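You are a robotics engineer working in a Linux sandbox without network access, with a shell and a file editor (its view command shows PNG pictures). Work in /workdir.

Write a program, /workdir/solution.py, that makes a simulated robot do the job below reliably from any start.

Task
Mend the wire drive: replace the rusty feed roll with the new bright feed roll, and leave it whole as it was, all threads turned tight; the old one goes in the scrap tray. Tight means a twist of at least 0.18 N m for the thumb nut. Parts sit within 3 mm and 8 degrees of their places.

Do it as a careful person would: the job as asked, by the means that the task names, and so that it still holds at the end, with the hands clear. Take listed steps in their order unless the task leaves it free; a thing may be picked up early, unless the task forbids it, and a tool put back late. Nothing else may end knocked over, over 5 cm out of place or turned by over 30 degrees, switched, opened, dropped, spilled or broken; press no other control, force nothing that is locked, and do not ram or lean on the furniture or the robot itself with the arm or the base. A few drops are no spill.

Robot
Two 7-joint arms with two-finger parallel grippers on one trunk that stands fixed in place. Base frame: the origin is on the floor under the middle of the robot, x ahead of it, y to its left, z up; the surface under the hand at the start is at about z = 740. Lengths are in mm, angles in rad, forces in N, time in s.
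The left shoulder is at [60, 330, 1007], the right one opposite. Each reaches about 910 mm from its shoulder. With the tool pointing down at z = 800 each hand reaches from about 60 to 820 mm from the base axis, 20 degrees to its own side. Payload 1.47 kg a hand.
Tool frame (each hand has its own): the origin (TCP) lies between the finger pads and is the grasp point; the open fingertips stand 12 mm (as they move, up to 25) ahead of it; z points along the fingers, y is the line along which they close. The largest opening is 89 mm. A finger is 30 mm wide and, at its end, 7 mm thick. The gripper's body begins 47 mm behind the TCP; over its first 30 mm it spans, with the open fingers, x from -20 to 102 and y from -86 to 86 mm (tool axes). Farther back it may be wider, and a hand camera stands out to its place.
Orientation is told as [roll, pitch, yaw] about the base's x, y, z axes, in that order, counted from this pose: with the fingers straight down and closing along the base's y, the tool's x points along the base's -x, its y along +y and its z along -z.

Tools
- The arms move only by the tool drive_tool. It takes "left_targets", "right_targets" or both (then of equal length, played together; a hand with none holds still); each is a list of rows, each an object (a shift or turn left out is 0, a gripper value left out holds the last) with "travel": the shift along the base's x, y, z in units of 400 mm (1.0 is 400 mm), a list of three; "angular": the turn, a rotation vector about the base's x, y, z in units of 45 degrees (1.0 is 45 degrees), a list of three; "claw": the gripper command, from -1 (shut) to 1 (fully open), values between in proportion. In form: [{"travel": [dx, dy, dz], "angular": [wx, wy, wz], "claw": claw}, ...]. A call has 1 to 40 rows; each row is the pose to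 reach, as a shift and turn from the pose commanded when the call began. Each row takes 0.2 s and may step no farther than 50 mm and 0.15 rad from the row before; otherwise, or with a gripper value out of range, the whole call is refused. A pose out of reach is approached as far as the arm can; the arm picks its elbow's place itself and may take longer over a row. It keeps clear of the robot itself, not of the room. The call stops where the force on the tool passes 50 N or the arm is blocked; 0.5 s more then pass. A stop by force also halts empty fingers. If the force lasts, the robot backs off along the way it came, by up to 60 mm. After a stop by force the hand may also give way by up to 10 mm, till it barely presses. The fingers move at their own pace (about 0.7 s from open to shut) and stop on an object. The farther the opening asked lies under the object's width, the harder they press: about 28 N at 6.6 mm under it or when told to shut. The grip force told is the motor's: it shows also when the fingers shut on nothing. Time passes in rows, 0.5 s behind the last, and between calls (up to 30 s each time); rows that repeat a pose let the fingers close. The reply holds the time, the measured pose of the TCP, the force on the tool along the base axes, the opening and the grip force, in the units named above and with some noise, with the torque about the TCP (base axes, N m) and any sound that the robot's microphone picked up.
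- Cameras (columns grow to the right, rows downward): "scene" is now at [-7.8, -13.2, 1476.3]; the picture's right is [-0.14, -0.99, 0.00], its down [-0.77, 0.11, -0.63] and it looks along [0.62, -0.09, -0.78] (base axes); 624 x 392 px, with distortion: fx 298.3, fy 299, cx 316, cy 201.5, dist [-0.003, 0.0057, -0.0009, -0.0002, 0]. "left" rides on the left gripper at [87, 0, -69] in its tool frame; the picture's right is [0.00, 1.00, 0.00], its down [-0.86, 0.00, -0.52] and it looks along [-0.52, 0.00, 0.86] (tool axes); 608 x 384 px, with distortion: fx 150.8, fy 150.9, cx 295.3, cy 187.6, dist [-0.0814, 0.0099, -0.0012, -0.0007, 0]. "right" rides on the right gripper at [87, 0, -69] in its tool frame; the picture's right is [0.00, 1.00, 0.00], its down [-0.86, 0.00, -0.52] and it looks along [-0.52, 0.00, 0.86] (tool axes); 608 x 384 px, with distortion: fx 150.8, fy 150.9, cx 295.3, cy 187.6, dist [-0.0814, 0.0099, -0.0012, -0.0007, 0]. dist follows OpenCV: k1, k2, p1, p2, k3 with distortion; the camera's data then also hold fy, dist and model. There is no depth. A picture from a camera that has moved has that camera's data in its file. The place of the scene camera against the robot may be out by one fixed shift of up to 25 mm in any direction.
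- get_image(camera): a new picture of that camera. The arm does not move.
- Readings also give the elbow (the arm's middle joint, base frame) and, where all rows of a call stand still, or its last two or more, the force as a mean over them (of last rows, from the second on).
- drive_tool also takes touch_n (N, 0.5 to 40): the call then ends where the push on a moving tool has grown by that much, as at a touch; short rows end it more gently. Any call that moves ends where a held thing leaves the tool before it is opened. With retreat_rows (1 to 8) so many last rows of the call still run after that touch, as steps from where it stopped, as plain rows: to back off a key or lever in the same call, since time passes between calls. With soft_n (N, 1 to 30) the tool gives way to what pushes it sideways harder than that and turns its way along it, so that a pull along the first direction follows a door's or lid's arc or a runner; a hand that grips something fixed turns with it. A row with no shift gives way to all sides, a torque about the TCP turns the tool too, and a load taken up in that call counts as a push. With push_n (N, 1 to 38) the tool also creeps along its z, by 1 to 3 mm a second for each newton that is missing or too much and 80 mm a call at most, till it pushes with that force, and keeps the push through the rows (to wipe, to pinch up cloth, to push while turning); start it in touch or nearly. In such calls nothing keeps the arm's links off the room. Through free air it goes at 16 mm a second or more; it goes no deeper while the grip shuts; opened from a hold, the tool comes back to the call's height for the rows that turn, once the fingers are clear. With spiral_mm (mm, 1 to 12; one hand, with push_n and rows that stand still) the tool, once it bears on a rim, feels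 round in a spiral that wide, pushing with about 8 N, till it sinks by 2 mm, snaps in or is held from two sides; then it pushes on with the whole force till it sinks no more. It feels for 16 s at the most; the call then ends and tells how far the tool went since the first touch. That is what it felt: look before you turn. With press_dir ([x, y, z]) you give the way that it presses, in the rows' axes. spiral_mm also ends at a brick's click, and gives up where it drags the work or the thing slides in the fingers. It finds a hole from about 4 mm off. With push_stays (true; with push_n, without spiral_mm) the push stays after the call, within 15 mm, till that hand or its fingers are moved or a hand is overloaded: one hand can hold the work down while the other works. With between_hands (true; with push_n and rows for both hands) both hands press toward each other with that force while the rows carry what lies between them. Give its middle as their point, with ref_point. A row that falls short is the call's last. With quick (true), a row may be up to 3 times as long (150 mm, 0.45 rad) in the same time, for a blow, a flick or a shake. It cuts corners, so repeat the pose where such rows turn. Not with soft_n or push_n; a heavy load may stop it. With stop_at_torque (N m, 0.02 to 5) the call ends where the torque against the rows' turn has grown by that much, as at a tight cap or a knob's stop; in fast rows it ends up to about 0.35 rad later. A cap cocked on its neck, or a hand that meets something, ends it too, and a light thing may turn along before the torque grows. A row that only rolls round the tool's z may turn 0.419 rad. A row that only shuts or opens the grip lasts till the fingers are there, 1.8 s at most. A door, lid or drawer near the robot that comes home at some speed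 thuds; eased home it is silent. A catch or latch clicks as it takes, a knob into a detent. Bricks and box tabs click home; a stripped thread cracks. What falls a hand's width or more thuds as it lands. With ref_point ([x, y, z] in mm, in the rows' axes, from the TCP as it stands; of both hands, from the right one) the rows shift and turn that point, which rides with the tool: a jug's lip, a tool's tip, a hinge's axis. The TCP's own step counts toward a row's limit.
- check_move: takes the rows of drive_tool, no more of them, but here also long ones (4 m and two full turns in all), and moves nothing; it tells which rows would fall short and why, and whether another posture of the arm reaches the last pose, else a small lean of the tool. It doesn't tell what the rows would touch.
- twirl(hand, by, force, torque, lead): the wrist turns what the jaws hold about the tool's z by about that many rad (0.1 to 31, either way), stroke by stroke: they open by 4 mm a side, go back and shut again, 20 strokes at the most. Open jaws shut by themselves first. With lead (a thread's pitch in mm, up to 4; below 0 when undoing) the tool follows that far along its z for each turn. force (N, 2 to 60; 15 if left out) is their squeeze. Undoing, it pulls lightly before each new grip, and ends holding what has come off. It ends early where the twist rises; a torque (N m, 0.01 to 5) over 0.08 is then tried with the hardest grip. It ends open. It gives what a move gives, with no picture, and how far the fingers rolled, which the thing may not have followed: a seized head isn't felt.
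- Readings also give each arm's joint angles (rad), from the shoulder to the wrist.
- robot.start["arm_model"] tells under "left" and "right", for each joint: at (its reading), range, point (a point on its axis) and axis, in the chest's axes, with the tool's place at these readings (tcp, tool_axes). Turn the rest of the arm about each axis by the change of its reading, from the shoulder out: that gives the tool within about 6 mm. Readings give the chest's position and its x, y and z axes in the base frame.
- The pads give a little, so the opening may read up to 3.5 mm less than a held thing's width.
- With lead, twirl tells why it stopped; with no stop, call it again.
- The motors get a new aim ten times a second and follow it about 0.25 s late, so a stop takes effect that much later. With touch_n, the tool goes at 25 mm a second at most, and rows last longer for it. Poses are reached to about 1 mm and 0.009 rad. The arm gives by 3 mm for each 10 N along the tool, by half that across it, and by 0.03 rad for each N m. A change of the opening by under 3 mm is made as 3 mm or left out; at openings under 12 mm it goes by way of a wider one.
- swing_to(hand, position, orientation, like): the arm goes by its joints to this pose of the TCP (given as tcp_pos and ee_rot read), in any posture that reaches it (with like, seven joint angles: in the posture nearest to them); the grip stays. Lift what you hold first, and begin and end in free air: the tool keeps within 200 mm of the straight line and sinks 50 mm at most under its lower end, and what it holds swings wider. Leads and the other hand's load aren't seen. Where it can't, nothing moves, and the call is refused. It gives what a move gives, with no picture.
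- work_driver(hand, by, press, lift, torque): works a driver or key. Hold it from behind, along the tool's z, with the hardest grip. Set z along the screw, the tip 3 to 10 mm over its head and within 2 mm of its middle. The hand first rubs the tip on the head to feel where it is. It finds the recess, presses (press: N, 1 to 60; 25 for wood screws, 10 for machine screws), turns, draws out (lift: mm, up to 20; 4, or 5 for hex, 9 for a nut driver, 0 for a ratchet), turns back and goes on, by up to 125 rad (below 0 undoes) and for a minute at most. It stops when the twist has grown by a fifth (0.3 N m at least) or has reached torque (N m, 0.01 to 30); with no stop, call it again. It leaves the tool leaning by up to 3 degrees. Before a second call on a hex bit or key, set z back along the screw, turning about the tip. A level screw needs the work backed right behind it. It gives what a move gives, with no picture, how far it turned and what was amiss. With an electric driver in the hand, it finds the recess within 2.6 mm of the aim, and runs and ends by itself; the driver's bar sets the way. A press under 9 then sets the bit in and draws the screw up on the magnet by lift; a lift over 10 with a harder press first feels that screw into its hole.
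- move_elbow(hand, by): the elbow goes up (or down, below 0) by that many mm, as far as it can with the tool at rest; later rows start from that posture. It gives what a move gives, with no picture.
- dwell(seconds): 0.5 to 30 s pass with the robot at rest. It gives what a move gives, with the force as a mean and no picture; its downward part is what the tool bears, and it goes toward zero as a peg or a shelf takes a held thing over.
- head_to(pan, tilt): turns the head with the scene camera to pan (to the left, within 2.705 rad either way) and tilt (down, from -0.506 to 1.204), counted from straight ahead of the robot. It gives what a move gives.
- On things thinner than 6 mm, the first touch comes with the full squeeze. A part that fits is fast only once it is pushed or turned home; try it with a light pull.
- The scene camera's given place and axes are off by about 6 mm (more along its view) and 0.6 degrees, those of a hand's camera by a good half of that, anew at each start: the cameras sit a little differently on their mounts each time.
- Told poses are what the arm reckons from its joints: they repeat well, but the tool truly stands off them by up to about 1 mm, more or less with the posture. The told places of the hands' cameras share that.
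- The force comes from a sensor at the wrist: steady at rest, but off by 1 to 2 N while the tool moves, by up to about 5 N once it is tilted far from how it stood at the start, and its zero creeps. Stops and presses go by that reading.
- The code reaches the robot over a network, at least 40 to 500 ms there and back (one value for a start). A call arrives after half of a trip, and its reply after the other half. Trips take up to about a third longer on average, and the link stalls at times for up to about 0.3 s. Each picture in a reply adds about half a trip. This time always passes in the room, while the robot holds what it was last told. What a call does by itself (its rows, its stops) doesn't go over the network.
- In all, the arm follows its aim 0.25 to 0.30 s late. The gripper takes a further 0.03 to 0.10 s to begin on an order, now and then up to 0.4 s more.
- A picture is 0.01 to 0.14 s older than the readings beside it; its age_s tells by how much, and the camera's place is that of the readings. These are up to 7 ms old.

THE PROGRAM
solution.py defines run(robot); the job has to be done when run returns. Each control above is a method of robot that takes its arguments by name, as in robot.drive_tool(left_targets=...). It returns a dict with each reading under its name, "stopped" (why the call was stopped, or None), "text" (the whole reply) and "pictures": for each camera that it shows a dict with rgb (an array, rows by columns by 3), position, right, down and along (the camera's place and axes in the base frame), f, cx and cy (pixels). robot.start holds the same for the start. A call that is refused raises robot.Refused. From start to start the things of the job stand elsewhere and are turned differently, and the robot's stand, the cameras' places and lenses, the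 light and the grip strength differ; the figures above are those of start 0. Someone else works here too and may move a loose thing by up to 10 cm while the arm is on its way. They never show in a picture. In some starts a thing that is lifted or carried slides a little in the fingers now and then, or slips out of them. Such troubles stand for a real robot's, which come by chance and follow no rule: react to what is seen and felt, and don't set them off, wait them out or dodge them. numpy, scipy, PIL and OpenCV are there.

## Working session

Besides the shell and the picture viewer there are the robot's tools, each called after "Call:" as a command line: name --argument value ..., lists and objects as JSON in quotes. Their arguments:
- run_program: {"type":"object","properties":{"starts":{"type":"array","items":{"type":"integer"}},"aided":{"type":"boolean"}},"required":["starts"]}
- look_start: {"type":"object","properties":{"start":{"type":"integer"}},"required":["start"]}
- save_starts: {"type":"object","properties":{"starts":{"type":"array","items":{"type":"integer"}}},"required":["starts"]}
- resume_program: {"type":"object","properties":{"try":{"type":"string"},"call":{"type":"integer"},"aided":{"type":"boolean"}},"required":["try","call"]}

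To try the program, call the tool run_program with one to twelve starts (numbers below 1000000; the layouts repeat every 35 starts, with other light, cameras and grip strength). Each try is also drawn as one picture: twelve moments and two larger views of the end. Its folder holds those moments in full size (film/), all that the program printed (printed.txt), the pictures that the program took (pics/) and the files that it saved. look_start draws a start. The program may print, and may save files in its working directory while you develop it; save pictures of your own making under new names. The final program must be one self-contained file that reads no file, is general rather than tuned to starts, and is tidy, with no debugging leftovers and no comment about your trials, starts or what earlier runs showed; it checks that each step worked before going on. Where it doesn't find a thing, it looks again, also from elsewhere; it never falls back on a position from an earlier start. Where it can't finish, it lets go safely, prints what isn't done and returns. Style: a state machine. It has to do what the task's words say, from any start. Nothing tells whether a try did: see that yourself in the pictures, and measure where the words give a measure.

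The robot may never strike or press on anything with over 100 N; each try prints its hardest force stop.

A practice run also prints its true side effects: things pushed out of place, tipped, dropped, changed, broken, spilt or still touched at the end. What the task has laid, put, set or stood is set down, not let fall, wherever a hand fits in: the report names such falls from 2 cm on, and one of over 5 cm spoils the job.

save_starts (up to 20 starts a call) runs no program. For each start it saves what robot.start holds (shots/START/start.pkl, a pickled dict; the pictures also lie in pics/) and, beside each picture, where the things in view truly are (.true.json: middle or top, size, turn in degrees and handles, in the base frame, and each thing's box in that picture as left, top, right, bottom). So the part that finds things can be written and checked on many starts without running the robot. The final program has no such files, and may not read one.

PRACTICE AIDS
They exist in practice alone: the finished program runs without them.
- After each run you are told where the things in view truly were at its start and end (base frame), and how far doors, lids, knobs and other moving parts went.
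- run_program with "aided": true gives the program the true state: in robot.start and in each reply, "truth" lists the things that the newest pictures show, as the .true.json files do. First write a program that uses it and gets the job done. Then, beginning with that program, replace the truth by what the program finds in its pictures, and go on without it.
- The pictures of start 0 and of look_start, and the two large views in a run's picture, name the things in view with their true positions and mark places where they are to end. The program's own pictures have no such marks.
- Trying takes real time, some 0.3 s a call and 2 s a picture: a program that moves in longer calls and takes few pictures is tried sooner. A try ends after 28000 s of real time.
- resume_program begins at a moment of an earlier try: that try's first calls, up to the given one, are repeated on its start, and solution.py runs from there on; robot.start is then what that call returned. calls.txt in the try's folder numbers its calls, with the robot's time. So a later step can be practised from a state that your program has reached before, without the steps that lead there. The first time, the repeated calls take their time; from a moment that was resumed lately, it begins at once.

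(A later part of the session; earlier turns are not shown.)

```bash
cd /workdir && cut -c1-230 runs/015_start0/log.txt | head -150
```

```text
## LOCATE 
1 R t1 dwell -> [360.5, -153.2, 1114.5] [0.0, 0.0, 0.0] F [-0.1, 0.0, 0.2] Tz 0.0 w 88.8 j7 -2.5 
2 L t4 swing_to -> [330.2, 319.8, 1080.1] [-0.003, 0.0, 1.574] F [-0.2, 0.1, 0.4] Tz -0.01 w 88.8 j7 -1.0 
3 R t6 swing_to -> [329.6, -320.5, 1080.0] [0.0, 0.004, -1.574] F [0.1, 0.0, -0.1] Tz 0.01 w 88.8 j7 -1.0 
4 PIC scene
## SURVEY 
5 L t9 11r d[ 239. -216. -125.] a-1.36 c89 -> [569.0, 104.1, 955.5] [0.003, 0.002, 0.216] F [-0.2, 0.3, 0.0] Tz 0.0 w 88.8 j7 -2.1 
6 L t10  2r d[0. 0. 0.] a-0.02 -> [568.9, 104.1, 955.4] [0.004, 0.0, 0.201] F [-0.4, 0.0, 0.0] Tz -0.01 w 88.8 j7 -2.1 
7 L t11  2r d[0. 0. 0.] a0.00 c89 -> [568.9, 104.1, 955.4] [0.004, 0.0, 0.201] F [-0.5, -0.1, 0.0] Tz -0.01 w 88.8 j7 -2.1 
8 PIC left
9 L t14  4r d[-14.6 -91.6 -25. ] a-0.24 -> [554.5, 12.2, 930.1] [0.002, 0.0, -0.036] F [-0.2, -0.1, 0.0] Tz 0.0 w 88.8 j7 -2.2 
10 PIC left
11 L t15  5r d[53.6 37.9  0. ] a0.48 -> [607.9, 50.1, 930.3] [0.001, 0.002, 0.445] F [-0.4, 0.1, 0.4] Tz 0.0 w 88.8 j7 -1.8 
12 L t17  4r d[0. 0. 0.] a1.09 -> [608.2, 50.1, 930.0] [0.002, -0.002, 1.534] F [-0.2, 0.0, 0.4] Tz 0.0 w 88.8 j7 -0.8 
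13 PIC left
14 L t18  3r d[0. 0. 0.] a0.28 -> [608.1, 50.3, 930.3] [0.0, 0.0, 1.814] F [0.0, 0.0, 0.1] Tz 0.0 w 88.8 j7 -0.5 
15 L t20  5r d[0. 0. 0.] a1.29 -> [608.0, 50.1, 929.5] [0.0, -0.003, 3.101] F [0.1, -0.2, -0.1] Tz 0.01 w 88.8 j7 0.8 
16 PIC left
17 L t21  4r d[0. 0. 0.] a0.28 -> [607.7, 50.2, 930.4] [0.0, -0.002, -2.899] F [-0.1, 0.1, 0.2] Tz 0.01 w 88.8 j7 1.1 
18 L t23  5r d[0. 0. 0.] a1.29 -> [607.7, 50.4, 929.9] [0.002, 0.0, -1.606] F [-0.1, 0.3, 0.1] Tz -0.01 w 88.8 j7 2.4 
19 PIC left
   drive [617.42  49.7   -0.  ] mount [-0.5   0.04  2.53] [-0.16 -0.09 -0.08] new [488.  139.7   0. ] rusty (0, -33.0)
## TAKE_OFF finger guard
20 L t28  4r d[ 1.4 -0.6  0. ] a-0.28 c36 -> [609.7, 49.2, 930.5] [0.002, 0.0, -1.894] F [0.1, 0.1, 0.2] Tz 0.0 w 36.0 j7 2.1 
21 L t30  8r d[0. 0. 0.] a-2.82 -> [609.6, 50.0, 929.9] [-0.002, 0.002, 1.571] F [0.1, 0.2, 0.5] Tz 0.02 w 36.0 j7 -0.6 
22 L t31  2r d[ 0. -0. -6.] a0.00 c36 -> [609.5, 49.8, 923.8] [-0.002, 0.002, 1.573] F [-0.4, 0.5, 0.2] Tz 0.0 w 36.0 j7 -0.6 
23 L t33  7r d[  0.    0.  -25.5] a0.00 touch_n=6 -> [609.6, 50.1, 898.3] [-0.002, 0.002, 1.573] F [-0.2, 0.2, 0.3] Tz 0.0 w 36.0 j7 -0.6 
24 L t35  1r d[0. 0. 0.] a0.00 c0 -> [609.8, 50.0, 898.5] [-0.002, 0.002, 1.573] F [0.6, 0.1, 0.0] Tz -0.02 w 15.8 j7 -0.6 
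25 L t36  6r d[ 0.  0. 21.] a0.00 touch_n=15 -> [609.0, 49.5, 919.5] [-0.002, 0.002, 1.573] F [-0.6, -0.2, -1.0] Tz 0.0 w 15.8 j7 -0.6 heard: pop
## LAY finger guard
26 L t38  2r d[ 0.  0. 14.] a0.00 -> [609.3, 49.4, 933.0] [-0.002, 0.0, 1.573] F [-0.3, 0.3, -0.6] Tz -0.02 w 15.8 j7 -0.6 
27 L t39  5r d[-137.1  -89.8    0. ] a0.00 -> [471.8, -40.3, 933.7] [-0.002, 0.002, 1.573] F [-0.6, 0.2, -0.8] Tz -0.01 w 15.8 j7 -0.2 
28 L t41  4r d[   0.   -0. -110.] a0.00 -> [471.8, -40.2, 823.2] [-0.002, 0.002, 1.573] F [0.1, 0.2, -0.6] Tz -0.01 w 15.8 j7 -0.2 
29 L t43  9r d[  0.   0. -33.] a0.00 touch_n=3 -> [472.7, -40.0, 798.3] [-0.002, 0.0, 1.573] F [-0.5, 0.1, 1.0] Tz 0.04 w 15.8 j7 -0.2 stopped in row 9 (left hand): TOUCH
30 L t44  1r d[0. 0. 0.] a0.00 c36 -> [472.7, -40.0, 798.3] [-0.002, 0.0, 1.573] F [-0.7, 0.2, 0.5] Tz 0.01 w 36.0 j7 -0.2 
## UNSCREW left thumb nut
31 L t46  4r d[  0.    0.  102.7] a0.00 -> [471.9, -40.1, 900.9] [-0.002, 0.0, 1.573] F [-0.1, 0.3, 0.2] Tz -0.01 w 36.0 j7 -0.2 
32 L t48  6r d[145.2 122.8   0. ] a0.00 c39 -> [617.9, 83.0, 901.1] [-0.002, 0.0, 1.573] F [-0.4, 0.2, 0.5] Tz 0.0 w 39.3 j7 -0.6 
33 L t48  2r d[ 0.  0. -7.] a0.00 c39 -> [617.7, 83.1, 894.1] [-0.002, 0.0, 1.573] F [-0.4, 0.6, 0.1] Tz 0.01 w 39.3 j7 -0.6 
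34 L t50  5r d[  0.   0. -20.] a0.00 touch_n=6 -> [617.5, 82.8, 873.9] [-0.002, 0.0, 1.573] F [0.0, -0.1, 0.5] Tz -0.01 w 39.3 j7 -0.6 
35 L t51  1r d[0. 0. 0.] a0.00 c0 -> [617.8, 83.1, 874.0] [-0.002, 0.0, 1.573] F [0.0, 0.2, 0.4] Tz -0.01 w 27.1 j7 -0.6 
36 L t54  7r d[0. 0. 0.] a1.57 c0 -> [616.8, 82.9, 873.6] [-0.004, -0.002, 3.14] F [-0.5, 0.1, 0.3] Tz 0.04 w 27.1 j7 0.9 
37 L t56  1r d[0.3 0.2 0. ] a0.00 c39 -> [617.6, 82.8, 874.2] [-0.004, -0.002, 3.14] F [-0.3, 0.3, 0.1] Tz 0.0 w 39.3 j7 0.9 
38 L t59 12r d[0. 0. 0.] a-3.65 c0 -> [618.1, 82.8, 874.7] [0.0, -0.001, -0.506] F [0.2, 1.3, 0.7] Tz -0.03 w 27.1 j7 -2.6 
39 L t63 16r d[0.  0.  1.1] a5.50 -> [618.0, 82.5, 875.5] [0.0, -0.006, -1.293] F [0.8, 0.0, -0.2] Tz 0.02 w 27.1 j7 2.6 
40 L t64  4r d[0.  0.  3.5] a0.00 -> [618.0, 82.5, 875.5] [0.0, -0.005, -1.295] F [2.5, -1.3, -4.9] Tz 0.02 w 27.1 j7 2.6 
41 L t65  1r d[ 0.   0.  -3.5] a0.00 -> [618.0, 82.5, 875.5] [0.0, -0.005, -1.295] F [0.3, 0.2, -0.4] Tz 0.01 w 27.1 j7 2.6 
42 L t70 17r d[0. 0. 0.] a-5.40 c0 -> [617.8, 82.8, 875.4] [0.003, -0.002, -0.41] F [-0.1, 0.2, 0.9] Tz -0.05 w 26.7 j7 -2.5 
43 L t74 16r d[0.  0.  1.1] a5.50 -> [617.7, 82.9, 876.8] [0.002, -0.001, -1.189] F [-0.1, 0.5, 0.1] Tz 0.0 w 26.7 j7 2.8 
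44 L t76  4r d[0.  0.  3.5] a0.00 -> [617.7, 82.9, 876.8] [0.002, -0.001, -1.189] F [1.2, -0.8, -6.8] Tz 0.0 w 26.7 j7 2.8 
45 L t76  1r d[ 0.   0.  -3.5] a0.00 -> [617.7, 82.9, 876.8] [0.002, -0.001, -1.189] F [-1.4, 0.9, -1.3] Tz -0.01 w 26.7 j7 2.8 
46 L t81 17r d[0. 0. 0.] a-5.50 c0 -> [617.8, 82.9, 876.8] [-0.003, -0.004, -0.41] F [-0.4, 0.0, 0.0] Tz -0.02 w 27.1 j7 -2.5 
47 L t85 16r d[0.  0.  1.1] a5.50 -> [617.7, 82.8, 877.5] [-0.003, 0.0, -1.192] F [-0.1, 0.5, 0.5] Tz 0.03 w 27.1 j7 2.7 
48 L t86  4r d[0.  0.  3.5] a0.00 -> [617.7, 82.8, 877.5] [-0.003, 0.0, -1.192] F [0.7, -0.6, -7.6] Tz 0.03 w 27.1 j7 2.7 
49 L t87  1r d[ 0.   0.  -3.5] a0.00 -> [617.7, 82.8, 877.5] [-0.003, 0.0, -1.192] F [-1.8, 0.8, -1.6] Tz 0.02 w 27.1 j7 2.7 
50 L t92 17r d[0. 0. 0.] a-5.49 c0 -> [617.7, 82.8, 877.5] [0.004, 0.004, -0.396] F [-0.5, -0.1, 0.4] Tz -0.04 w 27.1 j7 -2.5 
51 L t96 16r d[0.  0.  1.1] a5.50 -> [617.8, 82.8, 878.5] [0.002, -0.004, -1.18] F [-0.1, 0.2, 0.2] Tz 0.01 w 26.7 j7 2.8 
52 L t97  4r d[0.  0.  3.5] a0.00 -> [617.8, 82.8, 878.5] [0.002, -0.004, -1.18] F [1.0, -1.3, -6.9] Tz 0.02 w 26.7 j7 2.8 
53 L t98  1r d[ 0.   0.  -3.5] a0.00 -> [617.8, 82.8, 878.5] [0.002, -0.004, -1.18] F [-1.3, 0.6, -1.6] Tz 0.01 w 26.7 j7 2.8 
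54 L t103 17r d[0. 0. 0.] a-5.51 c0 -> [618.1, 82.6, 878.4] [0.004, -0.001, -0.405] F [0.7, -0.4, 0.4] Tz 0.01 w 27.1 j7 -2.5 
55 L t107 16r d[0.  0.  1.1] a5.50 -> [617.9, 82.7, 879.4] [0.001, -0.004, -1.185] F [-0.7, 0.1, 0.3] Tz -0.02 w 27.1 j7 2.8 
56 L t108  4r d[0.  0.  3.5] a0.00 -> [617.9, 82.7, 879.5] [0.001, -0.004, -1.185] F [0.4, -0.8, -7.2] Tz 0.0 w 27.1 j7 2.8 
57 L t109  1r d[ 0.   0.  -3.5] a0.00 -> [617.9, 82.7, 879.4] [0.001, -0.004, -1.185] F [-2.1, 0.9, -1.6] Tz -0.01 w 27.1 j7 2.8 
58 L t114 17r d[0. 0. 0.] a-5.51 c0 -> [617.8, 83.0, 879.9] [-0.002, 0.001, -0.416] F [-0.4, 0.1, 0.1] Tz -0.03 w 26.7 j7 -2.5 
59 L t118 16r d[0.  0.  1.1] a5.50 -> [617.8, 83.1, 881.1] [0.0, 0.0, -1.196] F [-0.1, -0.2, 0.8] Tz 0.0 w 26.7 j7 2.7 
60 L t119  4r d[0.  0.  3.5] a0.00 -> [617.8, 83.1, 881.1] [-0.002, 0.0, -1.196] F [1.5, -1.3, -4.8] Tz 0.02 w 26.7 j7 2.7 
61 L t120  1r d[ 0.   0.  -3.5] a0.00 -> [617.8, 83.1, 881.1] [0.0, 0.0, -1.196] F [-0.6, 0.3, 0.0] Tz 0.01 w 26.7 j7 2.7 
62 L t126 17r d[0. 0. 0.] a-5.50 c0 -> [618.0, 82.9, 880.0] [0.0, 0.0, -0.409] F [-0.1, 1.6, 0.8] Tz -0.01 w 27.1 j7 -2.5 
63 L t130 16r d[0.  0.  1.1] a5.50 -> [617.9, 82.5, 882.4] [-0.002, 0.0, -1.19] F [-0.4, 0.2, -0.1] Tz 0.0 w 27.1 j7 2.8 
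64 L t132  4r d[0.  0.  3.5] a0.00 -> [617.8, 83.4, 885.7] [-0.002, 0.0, -1.19] F [-0.3, 0.1, -0.1] Tz 0.0 w 27.1 j7 2.7 
65 L t133  1r d[ 0.   0.  -3.5] a0.00 -> [617.6, 83.0, 881.1] [-0.002, -0.002, -1.192] F [0.9, -0.8, -0.5] Tz -0.01 w 27.1 j7 2.8 
66 L t134  3r d[0.  0.  9.3] a0.00 touch_n=15 -> [617.7, 82.7, 891.5] [-0.002, 0.0, -1.19] F [0.0, 0.0, 0.0] Tz 0.0 w 27.1 j7 2.7 
   felt [array([617.8,  82.9])] drive [617.42  49.7   -0.  ]
## LAY left thumb nut
67 L t135  2r d[ 0. -0. 13.] a0.00 -> [618.0, 82.6, 903.7] [-0.002, 0.0, -1.192] F [-0.3, 0.3, 0.1] Tz 0.0 w 27.1 j7 2.7 
68 L t137  7r d[-100.1  146.9    0. ] a-0.83 -> [517.2, 230.1, 903.9] [0.002, 0.004, -2.021] F [-0.3, 0.2, 0.2] Tz -0.01 w 27.1 j7 1.8 
69 L t140  8r d[0. 0. 0.] a-2.69 -> [517.4, 229.5, 904.1] [0.0, 0.004, 1.571] F [-0.6, 0.4, 0.3] Tz 0.0 w 27.1 j7 -0.6 
70 L t141  4r d[   0.    0. -110.] a0.00 -> [517.6, 229.7, 793.7] [-0.002, 0.004, 1.571] F [-0.3, -0.2, 0.1] Tz 0.0 w 27.1 j7 -0.6 
71 L t143  9r d[  0.   0. -33.] a0.00 touch_n=3 -> [517.9, 229.6, 768.4] [0.0, 0.004, 1.571] F [-0.3, 0.0, 0.7] Tz 0.0 w 27.1 j7 -0.5 stopped in row 9 (left hand): TOUCH
72 L t144  1r d[0. 0. 0.] a0.00 c39 -> [517.9, 229.7, 768.4] [0.0, 0.004, 1.571] F [-0.1, 0.1, 0.4] Tz 0.0 w 39.3 j7 -0.5 
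## UNSCREW right thumb nut
73 L t146  4r d[  0.    0.  132.6] a0.00 -> [517.6, 230.0, 901.5] [-0.002, 0.005, 1.571] F [-0.4, 0.5, 0.3] Tz 0.0 w 39.3 j7 -0.6 
74 L t148  7r d[  99.7 -213.1    0. ] a0.00 c39 -> [617.8, 17.0, 900.2] [0.0, 0.004, 1.573] F [0.1, 0.1, 0.0] Tz -0.01 w 39.3 j7 -0.6 
75 L t149  2r d[ 0. -0. -7.] a0.00 c39 -> [617.4, 16.6, 893.6] [0.0, 0.004, 1.571] F [0.0, 0.0, 0.1] Tz 0.0 w 39.3 j7 -0.6 
76 L t151  5r d[  0.   0. -20.] a0.00 touch_n=6 -> [617.5, 16.8, 873.8] [0.0, 0.004, 1.571] F [-0.3, -0.2, 0.3] Tz -0.01 w 39.3 j7 -0.6 
77 L t152  1r d[0. 0. 0.] a0.00 c0 -> [617.8, 16.9, 873.7] [-0.002, 0.004, 1.573] F [0.8, -0.8, 0.5] Tz -0.01 w 27.1 j7 -0.6 
78 L t155  7r d[0. 0. 0.] a1.57 c0 -> [617.6, 16.8, 873.7] [-0.004, 0.002, -3.14] F [-0.8, -0.2, 0.3] Tz 0.03 w 27.1 j7 1.0 
79 L t156  1r d[0.4 0.1 0. ] a0.00 c39 -> [617.6, 16.8, 873.8] [-0.004, 0.002, -3.14] F [-0.4, 0.2, 0.5] Tz 0.0 w 39.3 j7 1.0 
80 L t160 13r d[0. 0. 0.] a-3.73 c0 -> [618.0, 16.7, 873.7] [0.002, 0.004, -0.594] F [-0.1, 0.6, 0.5] Tz -0.04 w 27.1 j7 -2.7 
81 L t163 16r d[0.  0.  1.1] a5.50 -> [617.8, 16.9, 874.9] [0.0, -0.004, -1.37] F [-0.3, 0.1, 0.6] Tz 0.02 w 27.1 j7 2.7 
82 L t165  4r d[0.  0.  3.5] a0.00 -> [617.8, 16.9, 874.9] [0.0, -0.004, -1.372] F [1.9, -1.9, -5.9] Tz 0.02 w 27.1 j7 2.7 
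83 L t166  1r d[ 0.   0.  -3.5] a0.00 -> [617.8, 16.9, 874.9] [0.0, -0.004, -1.372] F [-0.8, 0.3, -0.2] Tz -0.01 w 27.1 j7 2.7 
84 L t171 17r d[0. 0. 0.] a-5.43 c0 -> [617.7, 17.0, 875.5] [-0.003, 0.002, -0.52] F [0.0, 1.1, 0.4] Tz -0.01 w 26.4 j7 -2.6 
85 L t174 16r d[0.  0.  1.1] a5.50 -> [618.0, 17.2, 876.6] [-0.002, -0.001, -1.3] F [0.3, 0.6, 0.7] Tz 0.02 w 26.4 j7 2.7 
86 L t176  4r d[0.  0.  3.5] a0.00 -> [618.0, 17.2, 876.7] [-0.003, -0.001, -1.3] F [0.6, -0.5, -6.9] Tz 0.02 w 26.4 j7 2.7 
87 L t177  1r d[ 0.   0.  -3.5] a0.00 -> [618.0, 17.2, 876.7] [-0.003, -0.001, -1.3] F [-1.4, 1.3, -1.9] Tz -0.01 w 26.4 j7 2.7 
88 L t182 17r d[0. 0. 0.] a-5.50 c0 -> [617.8, 17.2, 876.2] [-0.005, 0.002, -0.51] F [-0.1, 0.7, 0.0] Tz -0.02 w 27.1 j7 -2.6 
89 L t186 16r d[0.  0.  1.1] a5.50 -> [617.9, 17.2, 877.3] [-0.003, 0.0, -1.292] F [-0.5, 3.1, 1.1] Tz 0.02 w 27.1 j7 2.8 
90 L t187  4r d[0.  0.  3.5] a0.00 -> [617.9, 17.2, 877.3] [-0.005, 0.0, -1.295] F [0.9, -0.5, -7.1] Tz 0.04 w 27.1 j7 2.8 
91 L t188  1r d[ 0.   0.  -3.5] a0.00 -> [617.9, 17.2, 877.3] [-0.005, 0.0, -1.295] F [-1.0, 1.1, -1.9] Tz 0.02 w 27.1 j7 2.8 
92 L t193 17r d[0. 0. 0.] a-5.50 c0 -> [618.0, 16.9, 877.3] [-0.004, 0.004, -0.508] F [0.1, 0.2, 0.1] Tz 0.02 w 26.4 j7 -2.6 
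93 L t197 16r d[0.  0.  1.1] a5.50 -> [617.9, 16.8, 878.1] [-0.004, 0.0, -1.295] F [0.0, 0.7, 0.4] Tz 0.03 w 26.4 j7 2.8 
94 L t198  4r d[0.  0.  3.5] a0.00 -> [617.9, 16.8, 878.1] [-0.004, 0.0, -1.297] F [0.1, -0.6, -6.9] Tz 0.03 w 26.4 j7 2.8 
95 L t199  1r d[ 0.   0.  -3.5] a0.00 -> [617.9, 16.8, 878.1] [-0.004, 0.0, -1.297] F [-1.9, 1.2, -1.8] Tz 0.02 w 26.4 j7 2.8 
96 L t204 17r d[0. 0. 0.] a-5.50 c0 -> [618.1, 16.8, 878.1] [-0.002, 0.0, -0.518] F [-0.2, 0.5, 0.7] Tz -0.03 w 27.1 j7 -2.6 
97 L t208 16r d[0.  0.  1.1] a5.50 -> [618.1, 16.7, 879.4] [-0.004, -0.002, -1.3] F [0.2, 0.0, 0.7] Tz 0.02 w 27.1 j7 2.7 
98 L t209  4r d[0.  0.  3.5] a0.00 -> [618.1, 16.7, 879.4] [-0.004, -0.002, -1.3] F [2.1, -1.8, -6.1] Tz 0.02 w 27.1 j7 2.7 
99 L t210  1r d[ 0.   0.  -3.5] a0.00 -> [618.1, 16.7, 879.4] [-0.004, -0.002, -1.3] F [-1.0, 0.5, -0.1] Tz 0.01 w 27.1 j7 2.7 
100 L t215 17r d[0. 0. 0.] a-5.50 c0 -> [617.9, 17.1, 879.8] [-0.003, 0.002, -0.51] F [-0.7, -0.2, 0.2] Tz -0.03 w 26.4 j7 -2.6 
101 L t218 16r d[0.  0.  1.1] a5.50 -> [617.9, 17.4, 880.8] [-0.004, 0.002, -1.291] F [-0.7, 0.6, 0.6] Tz 0.03 w 26.4 j7 2.8 
102 L t220  4r d[0.  0.  3.5] a0.00 -> [617.9, 17.4, 880.9] [-0.004, 0.002, -1.293] F [0.2, -0.6, -6.9] Tz 0.03 w 26.4 j7 2.8 
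103 L t221  1r d[ 0.   0.  -3.5] a0.00 -> [617.9, 17.4, 880.8] [-0.004, 0.002, -1.293] F [-1.7, 1.1, -1.4] Tz 0.02 w 26.4 j7 2.8 
104 L t226 17r d[0. 0. 0.] a-5.51 c0 -> [617.9, 17.1, 880.5] [0.005, 0.0, -0.515] F [-0.1, 0.7, 0.6] Tz 0.01 w 27.1 j7 -2.6 
105 L t230 16r d[0.  0.  1.1] a5.50 -> [617.5, 16.9, 881.4] [0.003, -0.002, -1.298] F [-0.4, -0.2, 0.6] Tz 0.0 w 27.1 j7 2.8 
106 L t231  4r d[0.  0.  3.5] a0.00 -> [617.4, 17.1, 885.2] [0.003, -0.002, -1.298] F [-0.5, 0.2, -0.2] Tz 0.0 w 27.1 j7 2.8 
107 L t232  1r d[ 0.   0.  -3.5] a0.00 -> [617.7, 16.9, 881.8] [0.003, -0.002, -1.298] F [-0.6, 0.1, 0.3] Tz 0.0 w 27.1 j7 2.8 
108 L t233  3r d[0.  0.  9.3] a0.00 touch_n=15 -> [617.4, 16.8, 891.0] [0.003, -0.002, -1.298] F [-0.6, 0.2, 0.6] Tz -0.01 w 27.1 j7 2.7 
   felt [array([617.8,  82.9]), array([617.8,  16.8])] drive [617.42  49.7   -0.  ]
## LAY right thumb nut
109 L t234  2r d[ 0. -0. 13.] a0.00 -> [618.0, 16.8, 904.0] [0.003, -0.002, -1.298] F [-0.6, 0.2, 0.1] Tz 0.01 w 27.1 j7 2.7 
110 L t237  9r d[-220.3   93.2    0. ] a-1.02 -> [397.4, 110.1, 904.1] [0.002, -0.002, -2.322] F [-0.8, -0.2, 0.1] Tz 0.01 w 27.1 j7 2.0 
111 L t239  7r d[0. 0. 0.] a-2.39 -> [397.9, 110.3, 904.1] [0.004, 0.004, 1.852] F [-0.2, 0.6, 0.5] Tz 0.01 w 0.0 j7 0.1 heard: thud | stopped in row 6 (left hand): the held thing left the tool; the commanded pose is now the measu
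!! TROUBLE the right thumb nut has left the fingers
## RECOVER right thumb nut
112 L t240  4r d[ 0.  0. 16.] a0.00 touch_n=20 -> [397.5, 110.1, 920.1] [0.004, 0.002, 1.852] F [-0.1, 0.0, 0.5] Tz 0.01 w 0.0 j7 0.1 
## TAKE_OFF axle bridge
113 L t242  7r d[219.9 -60.3 -19. ] a-0.28 c40 -> [617.8, 50.1, 900.8] [0.002, 0.0, 1.565] F [-0.2, 0.1, 0.0] Tz 0.01 w 39.9 j7 -0.6 
114 L t243  2r d[  0.   0. -11.] a0.00 c40 -> [617.7, 50.1, 889.8] [0.0, 0.002, 1.567] F [0.0, 0.0, -0.1] Tz 0.01 w 39.9 j7 -0.5 
115 L t245  7r d[  0.    0.  -27.5] a0.00 touch_n=6 -> [618.3, 49.9, 862.4] [0.0, 0.0, 1.565] F [-0.3, 0.0, -0.1] Tz 0.02 w 39.9 j7 -0.5 
116 L t246  1r d[0. 0. 0.] a0.00 c0 -> [617.9, 49.9, 862.6] [0.0, 0.002, 1.565] F [-0.4, 0.2, 0.3] Tz 0.0 w 24.1 j7 -0.5 
117 L t248  7r d[ 0.  0. 26.] a0.00 touch_n=15 -> [618.5, 50.3, 888.9] [0.0, 0.002, 1.567] F [-0.4, 0.1, -0.4] Tz 0.0 w 24.1 j7 -0.6 
## LAY axle bridge
118 L t250  2r d[ 0. -0. 13.] a0.00 -> [617.9, 49.6, 901.7] [0.0, 0.002, 1.567] F [-0.7, 0.0, 0.2] Tz 0.01 w 24.1 j7 -0.6 
119 L t252  7r d[  5.3 240.    0. ] a0.00 -> [623.6, 290.3, 901.7] [0.007, 0.002, 1.569] F [-0.6, 0.1, -0.2] Tz 0.0 w 24.1 j7 -0.8 
120 L t253  4r d[   0.    0. -110.] a0.00 -> [623.0, 289.9, 791.5] [0.006, 0.003, 1.567] F [-0.3, 0.1, -0.1] Tz 0.01 w 24.1 j7 -0.8 
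121 L t256  9r d[  0.   0. -33.] a0.00 touch_n=3 -> [622.9, 289.7, 766.2] [0.006, 0.001, 1.567] F [-0.4, 0.1, 1.0] Tz 0.0 w 24.1 j7 -0.8 stopped in row 9 (left hand): TOUCH
122 L t257  1r d[0. 0. 0.] a0.00 c40 -> [622.9, 289.7, 766.2] [0.006, 0.001, 1.567] F [-0.4, 0.2, 0.6] Tz 0.01 w 39.6 j7 -0.8 
## TAKE_OFF spacer
123 L t258  4r d[  0.    0.  134.8] a0.00 -> [622.8, 289.6, 901.2] [0.006, 0.003, 1.567] F [0.1, 0.2, 0.1] Tz 0.01 w 39.6 j7 -0.8 
124 L t260  8r d[  -5.4 -273.     0. ] a0.00 c36 -> [617.6, 16.7, 901.2] [0.007, 0.002, 1.567] F [-0.5, 0.2, 0.0] Tz 0.0 w 35.6 j7 -0.6 
125 L t262  2r d[  0.  -0. -11.] a0.00 c36 -> [618.0, 17.1, 889.8] [0.005, 0.002, 1.567] F [-0.5, 0.1, 0.1] Tz 0.01 w 35.6 j7 -0.5 
126 L t263  2r d[-0.5 -0.3  0.2] a0.00 -> [618.0, 17.0, 889.8] [0.005, 0.002, 1.567] F [-0.7, 0.2, 0.2] Tz 0.01 w 35.6 j7 -0.5 
127 L t264  2r d[-0.5 -0.2  0.2] a0.00 -> [616.5, 16.9, 890.6] [-0.004, 0.003, 1.568] F [-0.6, 0.6, 0.2] Tz 0.0 w 35.6 j7 -0.5 
128 L t266 10r d[  0.   0. -39.] a0.00 touch_n=6 -> [616.4, 16.4, 851.3] [-0.002, 0.003, 1.568] F [-0.4, 0.2, 0.5] Tz 0.0 w 35.6 j7 -0.5 
129 L t268  1r d[0. 0. 0.] a0.00 c0 -> [617.0, 16.6, 851.5] [-0.004, 0.003, 1.576] F [1.8, -0.1, 0.8] Tz 0.01 w 20.1 j7 -0.5 
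130 L t270 10r d[ 0.  0. 38.] a0.00 touch_n=15 -> [616.9, 16.4, 889.4] [-0.002, 0.003, 1.576] F [-0.4, 0.3, 0.1] Tz 0.0 w 20.1 j7 -0.5 
## LAY spacer
131 L t271  2r d[ 0.  0. 13.] a0.00 -> [616.3, 16.7, 902.7] [-0.004, 0.003, 1.576] F [-0.4, 0.0, -0.3] Tz 0.01 w 20.1 j7 -0.5 
132 L t273  7r d[-250.     3.4    0. ] a0.00 -> [366.7, 20.0, 902.6] [-0.002, 0.003, 1.576] F [-0.3, -0.2, 0.0] Tz 0.01 w 20.1 j7 0.0 
133 L t275  4r d[   0.    0. -110.] a0.00 -> [366.3, 19.9, 793.0] [-0.007, -0.002, 1.571] F [-0.3, 0.3, 0.1] Tz 0.01 w 20.1 j7 0.1 
```

```bash
cd /workdir && cut -c1-260 runs/015_start0/log.txt | tail -n +151 | tail -75; echo; cut -c1-230 runs/015_start3/log.txt | sed -n 36,75p
```

```text
151 R t309  3r d[  0.   0. -79.] a0.00 c52 -> [367.5, -71.2, 822.1] [0.0, 0.002, -1.572] F [-0.3, 0.2, 0.0] Tz 0.01 w 52.1 j7 -0.9 
152 PIC right
     T [('bright', [618.0, 83.0, 817.0], -90.0, 0), ('bright', [487.0, 140.0, 747.0], -28.0, 0), ('rusty ', [367.0, -69.0, 747.0], -90.0, 0)]
   pose [366.33 -69.49  -0.  ]
## PICK rusty roll
153 R t310  2r d[ -0.9   0.5 -36. ] a0.00 -> [366.7, -70.0, 786.2] [0.0, 0.002, -1.571] F [-0.3, 0.1, 0.0] Tz 0.01 w 52.1 j7 -1.0 
154 R t312  5r d[  0.   0. -19.] a0.00 touch_n=5 -> [365.6, -70.2, 766.9] [0.0, 0.002, -1.572] F [-0.3, 0.2, 0.2] Tz 0.02 w 52.1 j7 -1.1 
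155 R t314  1r d[0. 0. 0.] a0.00 c0 -> [365.8, -70.0, 767.3] [0.002, 0.002, -1.571] F [0.2, 0.1, 0.1] Tz 0.02 w 37.0 j7 -1.1 
   offset -0.51
## SCRAP rusty roll
156 R t315  4r d[  0.   0. 135.] a0.00 -> [365.9, -69.8, 902.3] [0.002, 0.002, -1.572] F [-0.2, -0.2, -0.9] Tz 0.01 w 37.0 j7 -0.7 
157 R t317  8r d[ 251.7 -155.     0. ] a0.00 -> [618.3, -224.8, 901.9] [0.002, 0.002, -1.572] F [0.1, 0.0, -0.8] Tz 0.01 w 37.0 j7 -1.7 
158 R t318  2r d[ 0.  0. -2.] a0.00 -> [618.1, -224.5, 900.4] [0.002, 0.002, -1.572] F [-0.4, 0.1, -1.0] Tz 0.01 w 37.0 j7 -1.7 
159 PIC right
     T [('bright', [618.0, 83.0, 817.0], -90.0, 0), ('bright', [487.0, 140.0, 747.0], -28.0, 0), ('rusty ', [618.0, -224.0, 880.0], -90.0, 0)]
160 R t320  2r d[-27.   6.   2.] a0.00 -> [590.5, -218.5, 901.8] [0.002, 0.002, -1.572] F [0.0, 0.3, -1.2] Tz 0.01 w 37.0 j7 -1.6 
161 R t321  2r d[ 0.  0. -2.] a0.00 -> [590.6, -218.6, 900.3] [0.002, 0.002, -1.572] F [-0.1, 0.2, -1.0] Tz 0.01 w 37.0 j7 -1.6 
162 PIC right
     T [('bright', [618.0, 83.0, 817.0], -90.0, 0), ('bright', [487.0, 140.0, 747.0], -28.0, 0), ('rusty ', [591.0, -219.0, 880.0], -90.0, 0)]
163 R t322  4r d[  0.   0. -94.] a0.00 -> [590.7, -218.9, 805.8] [0.002, 0.002, -1.572] F [-0.5, 0.3, -1.0] Tz 0.01 w 37.0 j7 -1.7 
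164 R t325 11r d[  0.   0. -43.] a0.00 touch_n=3 -> [591.3, -218.6, 771.0] [0.002, 0.002, -1.572] F [-0.2, 0.1, 0.4] Tz 0.01 w 37.0 j7 -1.8 stopped in row 11 (right hand): TOUCH
165 R t326  1r d[0. 0. 0.] a0.00 c52 -> [591.3, -218.6, 770.9] [0.002, 0.002, -1.572] F [-0.3, 0.1, -0.3] Tz 0.01 w 52.1 j7 -1.8 
## FIND new roll
166 R t328  6r d[  0.   0. 189.] a0.00 -> [590.9, -218.9, 960.2] [0.002, 0.002, -1.572] F [-0.2, 0.2, -0.1] Tz 0.01 w 52.1 j7 -1.6 
167 R t330  6r d[-171.   -61.5    0. ] a0.00 -> [419.9, -280.3, 960.1] [0.004, 0.002, -1.571] F [0.0, 0.1, -0.1] Tz 0.02 w 52.1 j7 -1.1 
168 R t332 swing_to -> [330.1, -320.5, 1080.3] [0.007, 0.005, -1.569] F [-0.1, -0.1, 0.2] Tz 0.01 w 52.1 j7 -1.0 
169 L t334  8r d[ 158.  -180.3 -179. ] a0.00 c52 -> [488.1, 139.9, 901.1] [0.002, 0.0, 1.569] F [-0.1, -0.3, 0.5] Tz 0.0 w 52.5 j7 -1.3 
170 L t335  3r d[  0.   0. -79.] a0.00 c52 -> [488.1, 140.0, 821.3] [0.0, 0.0, 1.569] F [-0.5, 0.3, 0.5] Tz 0.01 w 52.5 j7 -1.5 
171 PIC left
     T [('bright', [618.0, 83.0, 817.0], -90.0, 0), ('bright', [487.0, 140.0, 747.0], -28.0, 0), ('rusty ', [591.0, -219.0, 751.0], -85.0, 0)]
   pose [487.25 139.24   0.  ]
## PICK new roll
172 L t336  2r d[ -0.8  -0.5 -36. ] a0.00 -> [487.1, 139.5, 786.0] [0.0, 0.0, 1.569] F [-0.4, -0.1, 0.4] Tz 0.01 w 52.5 j7 -1.5 
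173 L t338  5r d[  0.   0. -19.] a0.00 touch_n=5 -> [487.4, 139.5, 767.0] [0.0, 0.0, 1.569] F [-0.4, 0.3, -0.1] Tz 0.0 w 52.5 j7 -1.6 
174 L t339  1r d[0. 0. 0.] a0.00 c0 -> [487.2, 139.5, 767.1] [0.0, 0.001, 1.569] F [-0.5, 0.2, 0.2] Tz 0.0 w 37.0 j7 -1.6 
   offset -0.26
## SEAT new roll
175 L t341  4r d[  0.   0. 135.] a0.00 -> [487.2, 139.6, 902.2] [0.0, 0.001, 1.569] F [-0.1, 0.4, -0.5] Tz 0.0 w 37.0 j7 -1.3 
176 L t342  5r d[ 130.1 -122.3    0. ] a-0.00 -> [594.4, 38.9, 901.7] [0.002, 0.0, 1.569] F [-0.7, 0.5, 0.2] Tz -0.01 w 0.0 j7 -1.4 heard: thud | stopped in row 4 (left hand): the held thing left the tool; the commanded pose is now the measured one
!! TROUBLE the new roll has left the fingers
## RECOVER new roll
177 L t344  5r d[ 0.  0. 18.] a0.00 touch_n=20 -> [594.2, 38.9, 919.6] [0.0, 0.001, 1.569] F [-0.1, 0.4, 0.6] Tz 0.0 w 0.0 j7 -1.4 
## FIND new roll
178 L t345  4r d[  0.2   0.2 -19. ] a-0.34 c52 -> [594.7, 39.1, 901.1] [0.002, 0.0, 1.229] F [-0.7, 0.2, 0.4] Tz 0.01 w 52.1 j7 -1.7 
179 L t347  4r d[0. 0. 0.] a-1.23 -> [594.8, 39.1, 901.0] [0.003, 0.0, -0.004] F [-0.6, 0.4, 0.0] Tz -0.01 w 52.1 j7 -2.8 
180 L t348  3r d[  0.   0. -79.] a0.00 c52 -> [596.5, 33.9, 830.8] [-0.011, -0.016, -0.005] F [-1.0, -3.9, 11.2] Tz 0.06 w 53.5 j7 -2.9 
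181 L t350  2r d[-2.1  5.  -8.8] a0.00 c52 -> [596.2, 34.4, 830.7] [-0.03, -0.028, -0.009] F [-3.0, -5.9, 23.1] Tz -0.13 w 51.5 j7 -2.9 
182 L t351  2r d[-1.8  4.5 -8.7] a0.00 c52 -> [597.0, 34.4, 826.5] [-0.031, -0.042, -0.007] F [-2.9, 2.2, 5.9] Tz 0.05 w 54.8 j7 -2.9 stopped in row 2 (left hand): the held thing left the tool; the commanded pose is now the measured one
!! TROUBLE the left arm was stopped: stopped in row 2 (left hand): the held thing left the tool; the commanded pose is now the measured one
## RECOVER new roll
183 L t356 24r d[ 0.   0.  93.5] a0.00 touch_n=20 -> [596.3, 33.8, 918.0] [-0.031, -0.038, -0.007] F [-0.4, 0.2, 0.3] Tz 0.0 w 52.5 j7 -2.8 
## FIND new roll
184 L t358  4r d[ -2.6   4.5 -98. ] a0.00 c52 -> [595.4, 34.5, 829.1] [-0.047, -0.053, -0.012] F [-1.7, -2.7, 12.6] Tz 0.06 w 56.8 j7 -2.9 
185 L t360  2r d[-1.   4.4 -7.1] a0.00 c52 -> [595.0, 34.2, 832.2] [-0.061, -0.065, -0.019] F [-4.3, 0.6, 7.4] Tz 0.0 w 42.9 j7 -2.9 stopped in row 2 (left hand): the held thing left the tool; the commanded pose is now the measured one
!! TROUBLE the left arm was stopped: stopped in row 2 (left hand): the held thing left the tool; the commanded pose is now the measured one
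## RECOVER new roll
186 L t365 23r d[ 0.   0.  88.6] a0.00 touch_n=20 -> [595.6, 35.3, 918.0] [-0.058, -0.061, -0.019] F [-0.6, 0.2, 0.4] Tz 0.0 w 52.5 j7 -2.9 
## FIND new roll
187 L t367  4r d[ -1.3   5.8 -98. ] a0.00 c52 -> [595.8, 35.7, 830.2] [-0.077, -0.073, -0.021] F [-5.5, -2.4, 16.0] Tz -0.12 w 50.2 j7 -2.9 
188 L t369  2r d[-1.4  3.2 -8.2] a0.00 c52 -> [595.5, 32.5, 829.0] [-0.086, -0.089, -0.028] F [-1.5, -1.0, 3.0] Tz 0.03 w 54.5 j7 -2.9 stopped in row 2 (left hand): the held thing left the tool; the commanded pose is now the measured one
!! TROUBLE the left arm was stopped: stopped in row 2 (left hand): the held thing left the tool; the commanded pose is now the measured one
## RECOVER new roll
189 L t374 23r d[ 0.  0. 91.] a0.00 touch_n=20 -> [596.3, 33.8, 919.6] [-0.082, -0.084, -0.024] F [-0.2, 0.0, 0.1] Tz 0.0 w 51.2 j7 -2.9 
## FIND new roll
190 L t376  4r d[ -1.1   6.4 -98. ] a0.00 c52 -> [596.5, 36.5, 828.5] [-0.093, -0.098, -0.024] F [-1.9, -2.9, 11.0] Tz 0.08 w 54.5 j7 -3.0 
191 L t378  2r d[-2.1  2.4 -6.5] a0.00 c52 -> [595.2, 35.2, 828.5] [-0.107, -0.105, -0.033] F [-5.1, -4.5, 19.8] Tz -0.08 w 51.2 j7 -3.0 
192 L t380  2r d[-0.8  3.7 -6.5] a0.00 c52 -> [594.8, 35.2, 829.0] [-0.119, -0.117, -0.037] F [-6.2, 3.2, 8.1] Tz 0.0 w 47.9 j7 -3.0 stopped in row 2 (left hand): the held thing left the tool; the commanded pose is now the measured one
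!! TROUBLE the left arm was stopped: stopped in row 2 (left hand): the held thing left the tool; the commanded pose is now the measured one
## RECOVER new roll
193 L t385 23r d[ 0.   0.  91.2] a0.00 touch_n=20 -> [595.5, 35.3, 917.2] [-0.117, -0.117, -0.037] F [-0.4, -0.1, 0.2] Tz 0.0 w 52.5 j7 -2.9 
## FINISH new roll
194 L t386  2r d[ 0. -0. 40.] a0.00 -> [595.8, 35.1, 957.7] [-0.117, -0.117, -0.037] F [-0.1, 0.0, 0.0] Tz 0.0 w 52.5 j7 -2.9 
195 L t389 10r d[-175.2  245.     0. ] a1.22 -> [419.8, 280.5, 957.6] [-0.117, -0.118, 1.183] F [-0.4, 0.0, 0.4] Tz -0.02 w 52.5 j7 -1.4 
196 L t390  2r d[0. 0. 0.] a0.35 -> [420.3, 280.5, 957.3] [-0.117, -0.117, 1.536] F [-0.8, -0.2, 0.7] Tz -0.01 w 52.5 j7 -1.1 
197 L t392 swing_to -> [330.2, 319.9, 1080.0] [-0.005, 0.0, 1.568] F [-0.5, 0.1, -0.1] Tz 0.0 w 52.5 j7 -1.0 

30 R t47  4r d[  0.   -0.  103.2] a0.00 -> [521.8, 55.9, 900.9] [-0.002, 0.004, -1.571] F [-0.2, 0.3, 0.0] Tz 0.0 w 36.0 j7 -0.3 
31 R t48  5r d[145.1 -71.9   0. ] a0.00 c39 -> [647.0, -7.4, 900.3] [0.002, 0.004, -1.571] F [-0.6, 0.5, 0.1] Tz 0.0 w 39.2 j7 -0.6 right hand out of reach, approached as far as the arm can: row 4 (row 4: joint 1 at its end (1 is 
32 R t49  2r d[20.2 -8.8  0.7] a0.00 c39 -> [649.1, -9.3, 901.0] [0.004, 0.004, -1.573] F [-0.5, 0.5, -0.2] Tz 0.0 w 39.2 j7 -0.6 right hand out of reach, approached as far as the arm can: row 1 (row 1: joint 1 at its end (1 is at
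33 R t50  2r d[18.1 -6.9  0. ] a0.00 c39 -> [650.8, -10.3, 901.0] [0.004, 0.004, -1.571] F [-0.6, 0.4, 0.2] Tz 0.0 w 39.2 j7 -0.6 right hand out of reach, approached as far as the arm can: row 1 (row 1: joint 1 at its end (1 is at
!! TROUBLE the right hand does not get to [667. -16. 901.]
## RECOVER left thumb nut
34 R t52  5r d[ 0.  0. 19.] a0.00 touch_n=20 -> [651.9, -12.8, 908.2] [0.005, 0.003, -1.579] F [-0.2, 0.2, 0.0] Tz 0.0 w 39.2 j7 -0.6 right hand out of reach, approached as far as the arm can: row 3 (row 3: joint 1 at its end (1 i
## UNSCREW left thumb nut
35 R t52  2r d[ 16.4  -5.9 -19. ] a0.00 c39 -> [657.8, -16.0, 902.1] [0.005, 0.012, -1.588] F [-0.3, 0.3, 0.1] Tz 0.0 w 39.2 j7 -0.6 right hand out of reach, approached as far as the arm can: row 1 (row 1: joint 1 at its end (1 is
36 R t53  2r d[ 9.4 -0.2 -1.1] a0.00 c39 -> [659.2, -16.5, 902.5] [0.005, 0.012, -1.588] F [-0.2, 0.2, -0.1] Tz 0.01 w 39.2 j7 -0.6 right hand out of reach, approached as far as the arm can: row 1 (row 1: joint 1 at its end (1 is 
37 R t54  2r d[ 8.   0.3 -1.5] a0.00 c39 -> [659.0, -16.5, 902.2] [0.005, 0.012, -1.588] F [-0.1, 0.2, -0.1] Tz 0.01 w 39.2 j7 -0.6 right hand out of reach, approached as far as the arm can: row 1 (row 1: joint 1 at its end (1 is 
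!! TROUBLE the right hand does not get to [667. -16. 901.]
## RECOVER left thumb nut
38 R t56  5r d[ 0.   0.  17.8] a0.00 touch_n=20 -> [660.1, -18.2, 908.8] [0.005, 0.012, -1.588] F [-0.3, 0.3, 0.2] Tz 0.0 w 39.2 j7 -0.6 right hand out of reach, approached as far as the arm can: row 3 (row 3: joint 1 at its end (
## UNSCREW left thumb nut
39 R t56  2r d[  8.2   0.3 -26. ] a0.00 c39 -> [667.0, -18.8, 887.3] [0.009, 0.014, -1.596] F [-0.2, 0.3, 0.0] Tz 0.0 w 39.2 j7 -0.6 right hand out of reach, approached as far as the arm can: row 1 (row 1: joint 1 at its end (1 is
40 R t57  2r d[0.2 2.6 6.7] a0.00 c39 -> [667.3, -18.7, 889.8] [0.007, 0.014, -1.597] F [-0.2, 0.5, 0.0] Tz 0.0 w 39.2 j7 -0.6 right hand out of reach, approached as far as the arm can: row 1 (row 1: joint 1 at its end (1 is at th
41 R t58  2r d[-0.1  2.5  4.2] a0.00 c39 -> [666.2, -18.4, 893.1] [0.009, 0.014, -1.597] F [-0.2, 0.4, -0.1] Tz 0.0 w 39.2 j7 -0.6 
!! TROUBLE the right hand does not get to [667. -16. 894.]
## RECOVER left thumb nut
42 R t60  7r d[ 0.   0.  26.9] a0.00 touch_n=20 -> [666.9, -20.4, 900.5] [0.016, 0.021, -1.597] F [-0.1, 0.3, -0.3] Tz 0.0 w 39.2 j7 -0.6 right hand out of reach, approached as far as the arm can: row 3 (row 3: joint 1 at its end 
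## UNSCREW left thumb nut
43 R t61  2r d[  1.    2.2 -26. ] a0.00 c39 -> [667.7, -17.4, 874.7] [0.017, 0.021, -1.597] F [-0.3, 0.1, -0.2] Tz 0.0 w 39.2 j7 -0.6 
44 R t62  2r d[-0.5  1.2 19.3] a0.00 c39 -> [667.3, -18.7, 893.3] [0.016, 0.021, -1.606] F [-0.3, 0.5, -0.1] Tz 0.0 w 39.2 j7 -0.6 
45 R t63  2r d[-0.1  2.5  0.7] a0.00 c39 -> [667.3, -18.8, 893.3] [0.016, 0.021, -1.606] F [-0.3, 0.6, 0.0] Tz -0.01 w 39.2 j7 -0.6 right hand out of reach, approached as far as the arm can: row 1 (row 1: joint 1 at its end (1 is 
!! TROUBLE the right hand does not get to [667. -16. 894.]
## RECOVER left thumb nut
46 R t64  7r d[ 0.   0.  26.7] a0.00 touch_n=20 -> [667.9, -19.8, 901.3] [0.016, 0.021, -1.606] F [-0.3, 0.3, 0.1] Tz 0.0 w 39.2 j7 -0.6 right hand out of reach, approached as far as the arm can: row 3 (row 3: joint 1 at its end (
## UNSCREW left thumb nut
47 R t66  2r d[ -0.1   2.6 -26. ] a0.00 c39 -> [667.8, -16.8, 875.1] [0.016, 0.021, -1.606] F [-0.4, 0.2, 0.0] Tz 0.0 w 39.2 j7 -0.6 
48 R t67  2r d[-0.6  0.6 18.9] a0.00 c39 -> [667.0, -16.8, 893.9] [0.016, 0.021, -1.606] F [-0.2, 0.3, 0.0] Tz 0.0 w 39.2 j7 -0.6 
49 R t68  2r d[0.1 0.5 0.1] a0.03 -> [666.0, -16.9, 893.7] [0.016, 0.021, -1.606] F [-0.6, 0.2, 0.0] Tz 0.01 w 39.2 j7 -0.6 
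50 R t69  2r d[0.9 0.6 0.2] a0.03 -> [666.1, -17.1, 893.9] [0.016, 0.021, -1.597] F [-0.5, -0.2, 0.2] Tz 0.01 w 39.2 j7 -0.6 
51 R t70  5r d[  0.   0. -20.] a0.00 touch_n=6 -> [665.7, -17.8, 873.6] [0.016, 0.021, -1.597] F [0.0, 0.2, 0.1] Tz 0.01 w 39.2 j7 -0.6 
52 R t72  1r d[0. 0. 0.] a0.00 c0 -> [667.4, -17.9, 874.2] [0.019, 0.023, -1.599] F [4.2, 2.0, 0.3] Tz -0.01 w 27.2 j7 -0.6 
53 R t74  7r d[0. 0. 0.] a-1.57 c0 -> [666.3, -18.9, 874.6] [0.011, 0.021, -3.041] F [-0.1, 0.2, -0.2] Tz 0.0 w 39.2 j7 0.8 right hand out of reach, approached as far as the arm can: row 5 (row 5: joint 1 at its end (1 is at the s
54 R t75  1r d[ 0.2 -2.7  0. ] a0.00 c39 -> [666.8, -21.5, 874.0] [0.011, 0.019, -3.037] F [-0.2, 0.2, 0.0] Tz 0.0 w 39.2 j7 0.8 
55 R t76  8r d[0. 0. 0.] a-1.93 c0 -> [666.4, -22.6, 873.8] [0.009, 0.017, 2.723] F [-0.4, 3.5, -1.2] Tz 0.04 w 39.6 j7 1.3 right hand out of reach, approached as far as the arm can: row 3 (row 3: joint 1 at its end (1 is at the s
56 R t79 16r d[0.  0.  1.1] a5.50 -> [667.8, -23.4, 874.4] [0.016, 0.019, -0.089] F [1.4, 5.0, -0.8] Tz -0.03 w 40.0 j7 -2.2 right hand out of reach, approached as far as the arm can: row 9 (row 9: joint 1 at its end (1 is at the 
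57 R t80  4r d[0.  0.  3.5] a0.00 -> [666.9, -23.5, 876.6] [0.014, 0.023, -0.087] F [-0.3, 5.2, -3.3] Tz 0.0 w 40.0 j7 -2.2 
```

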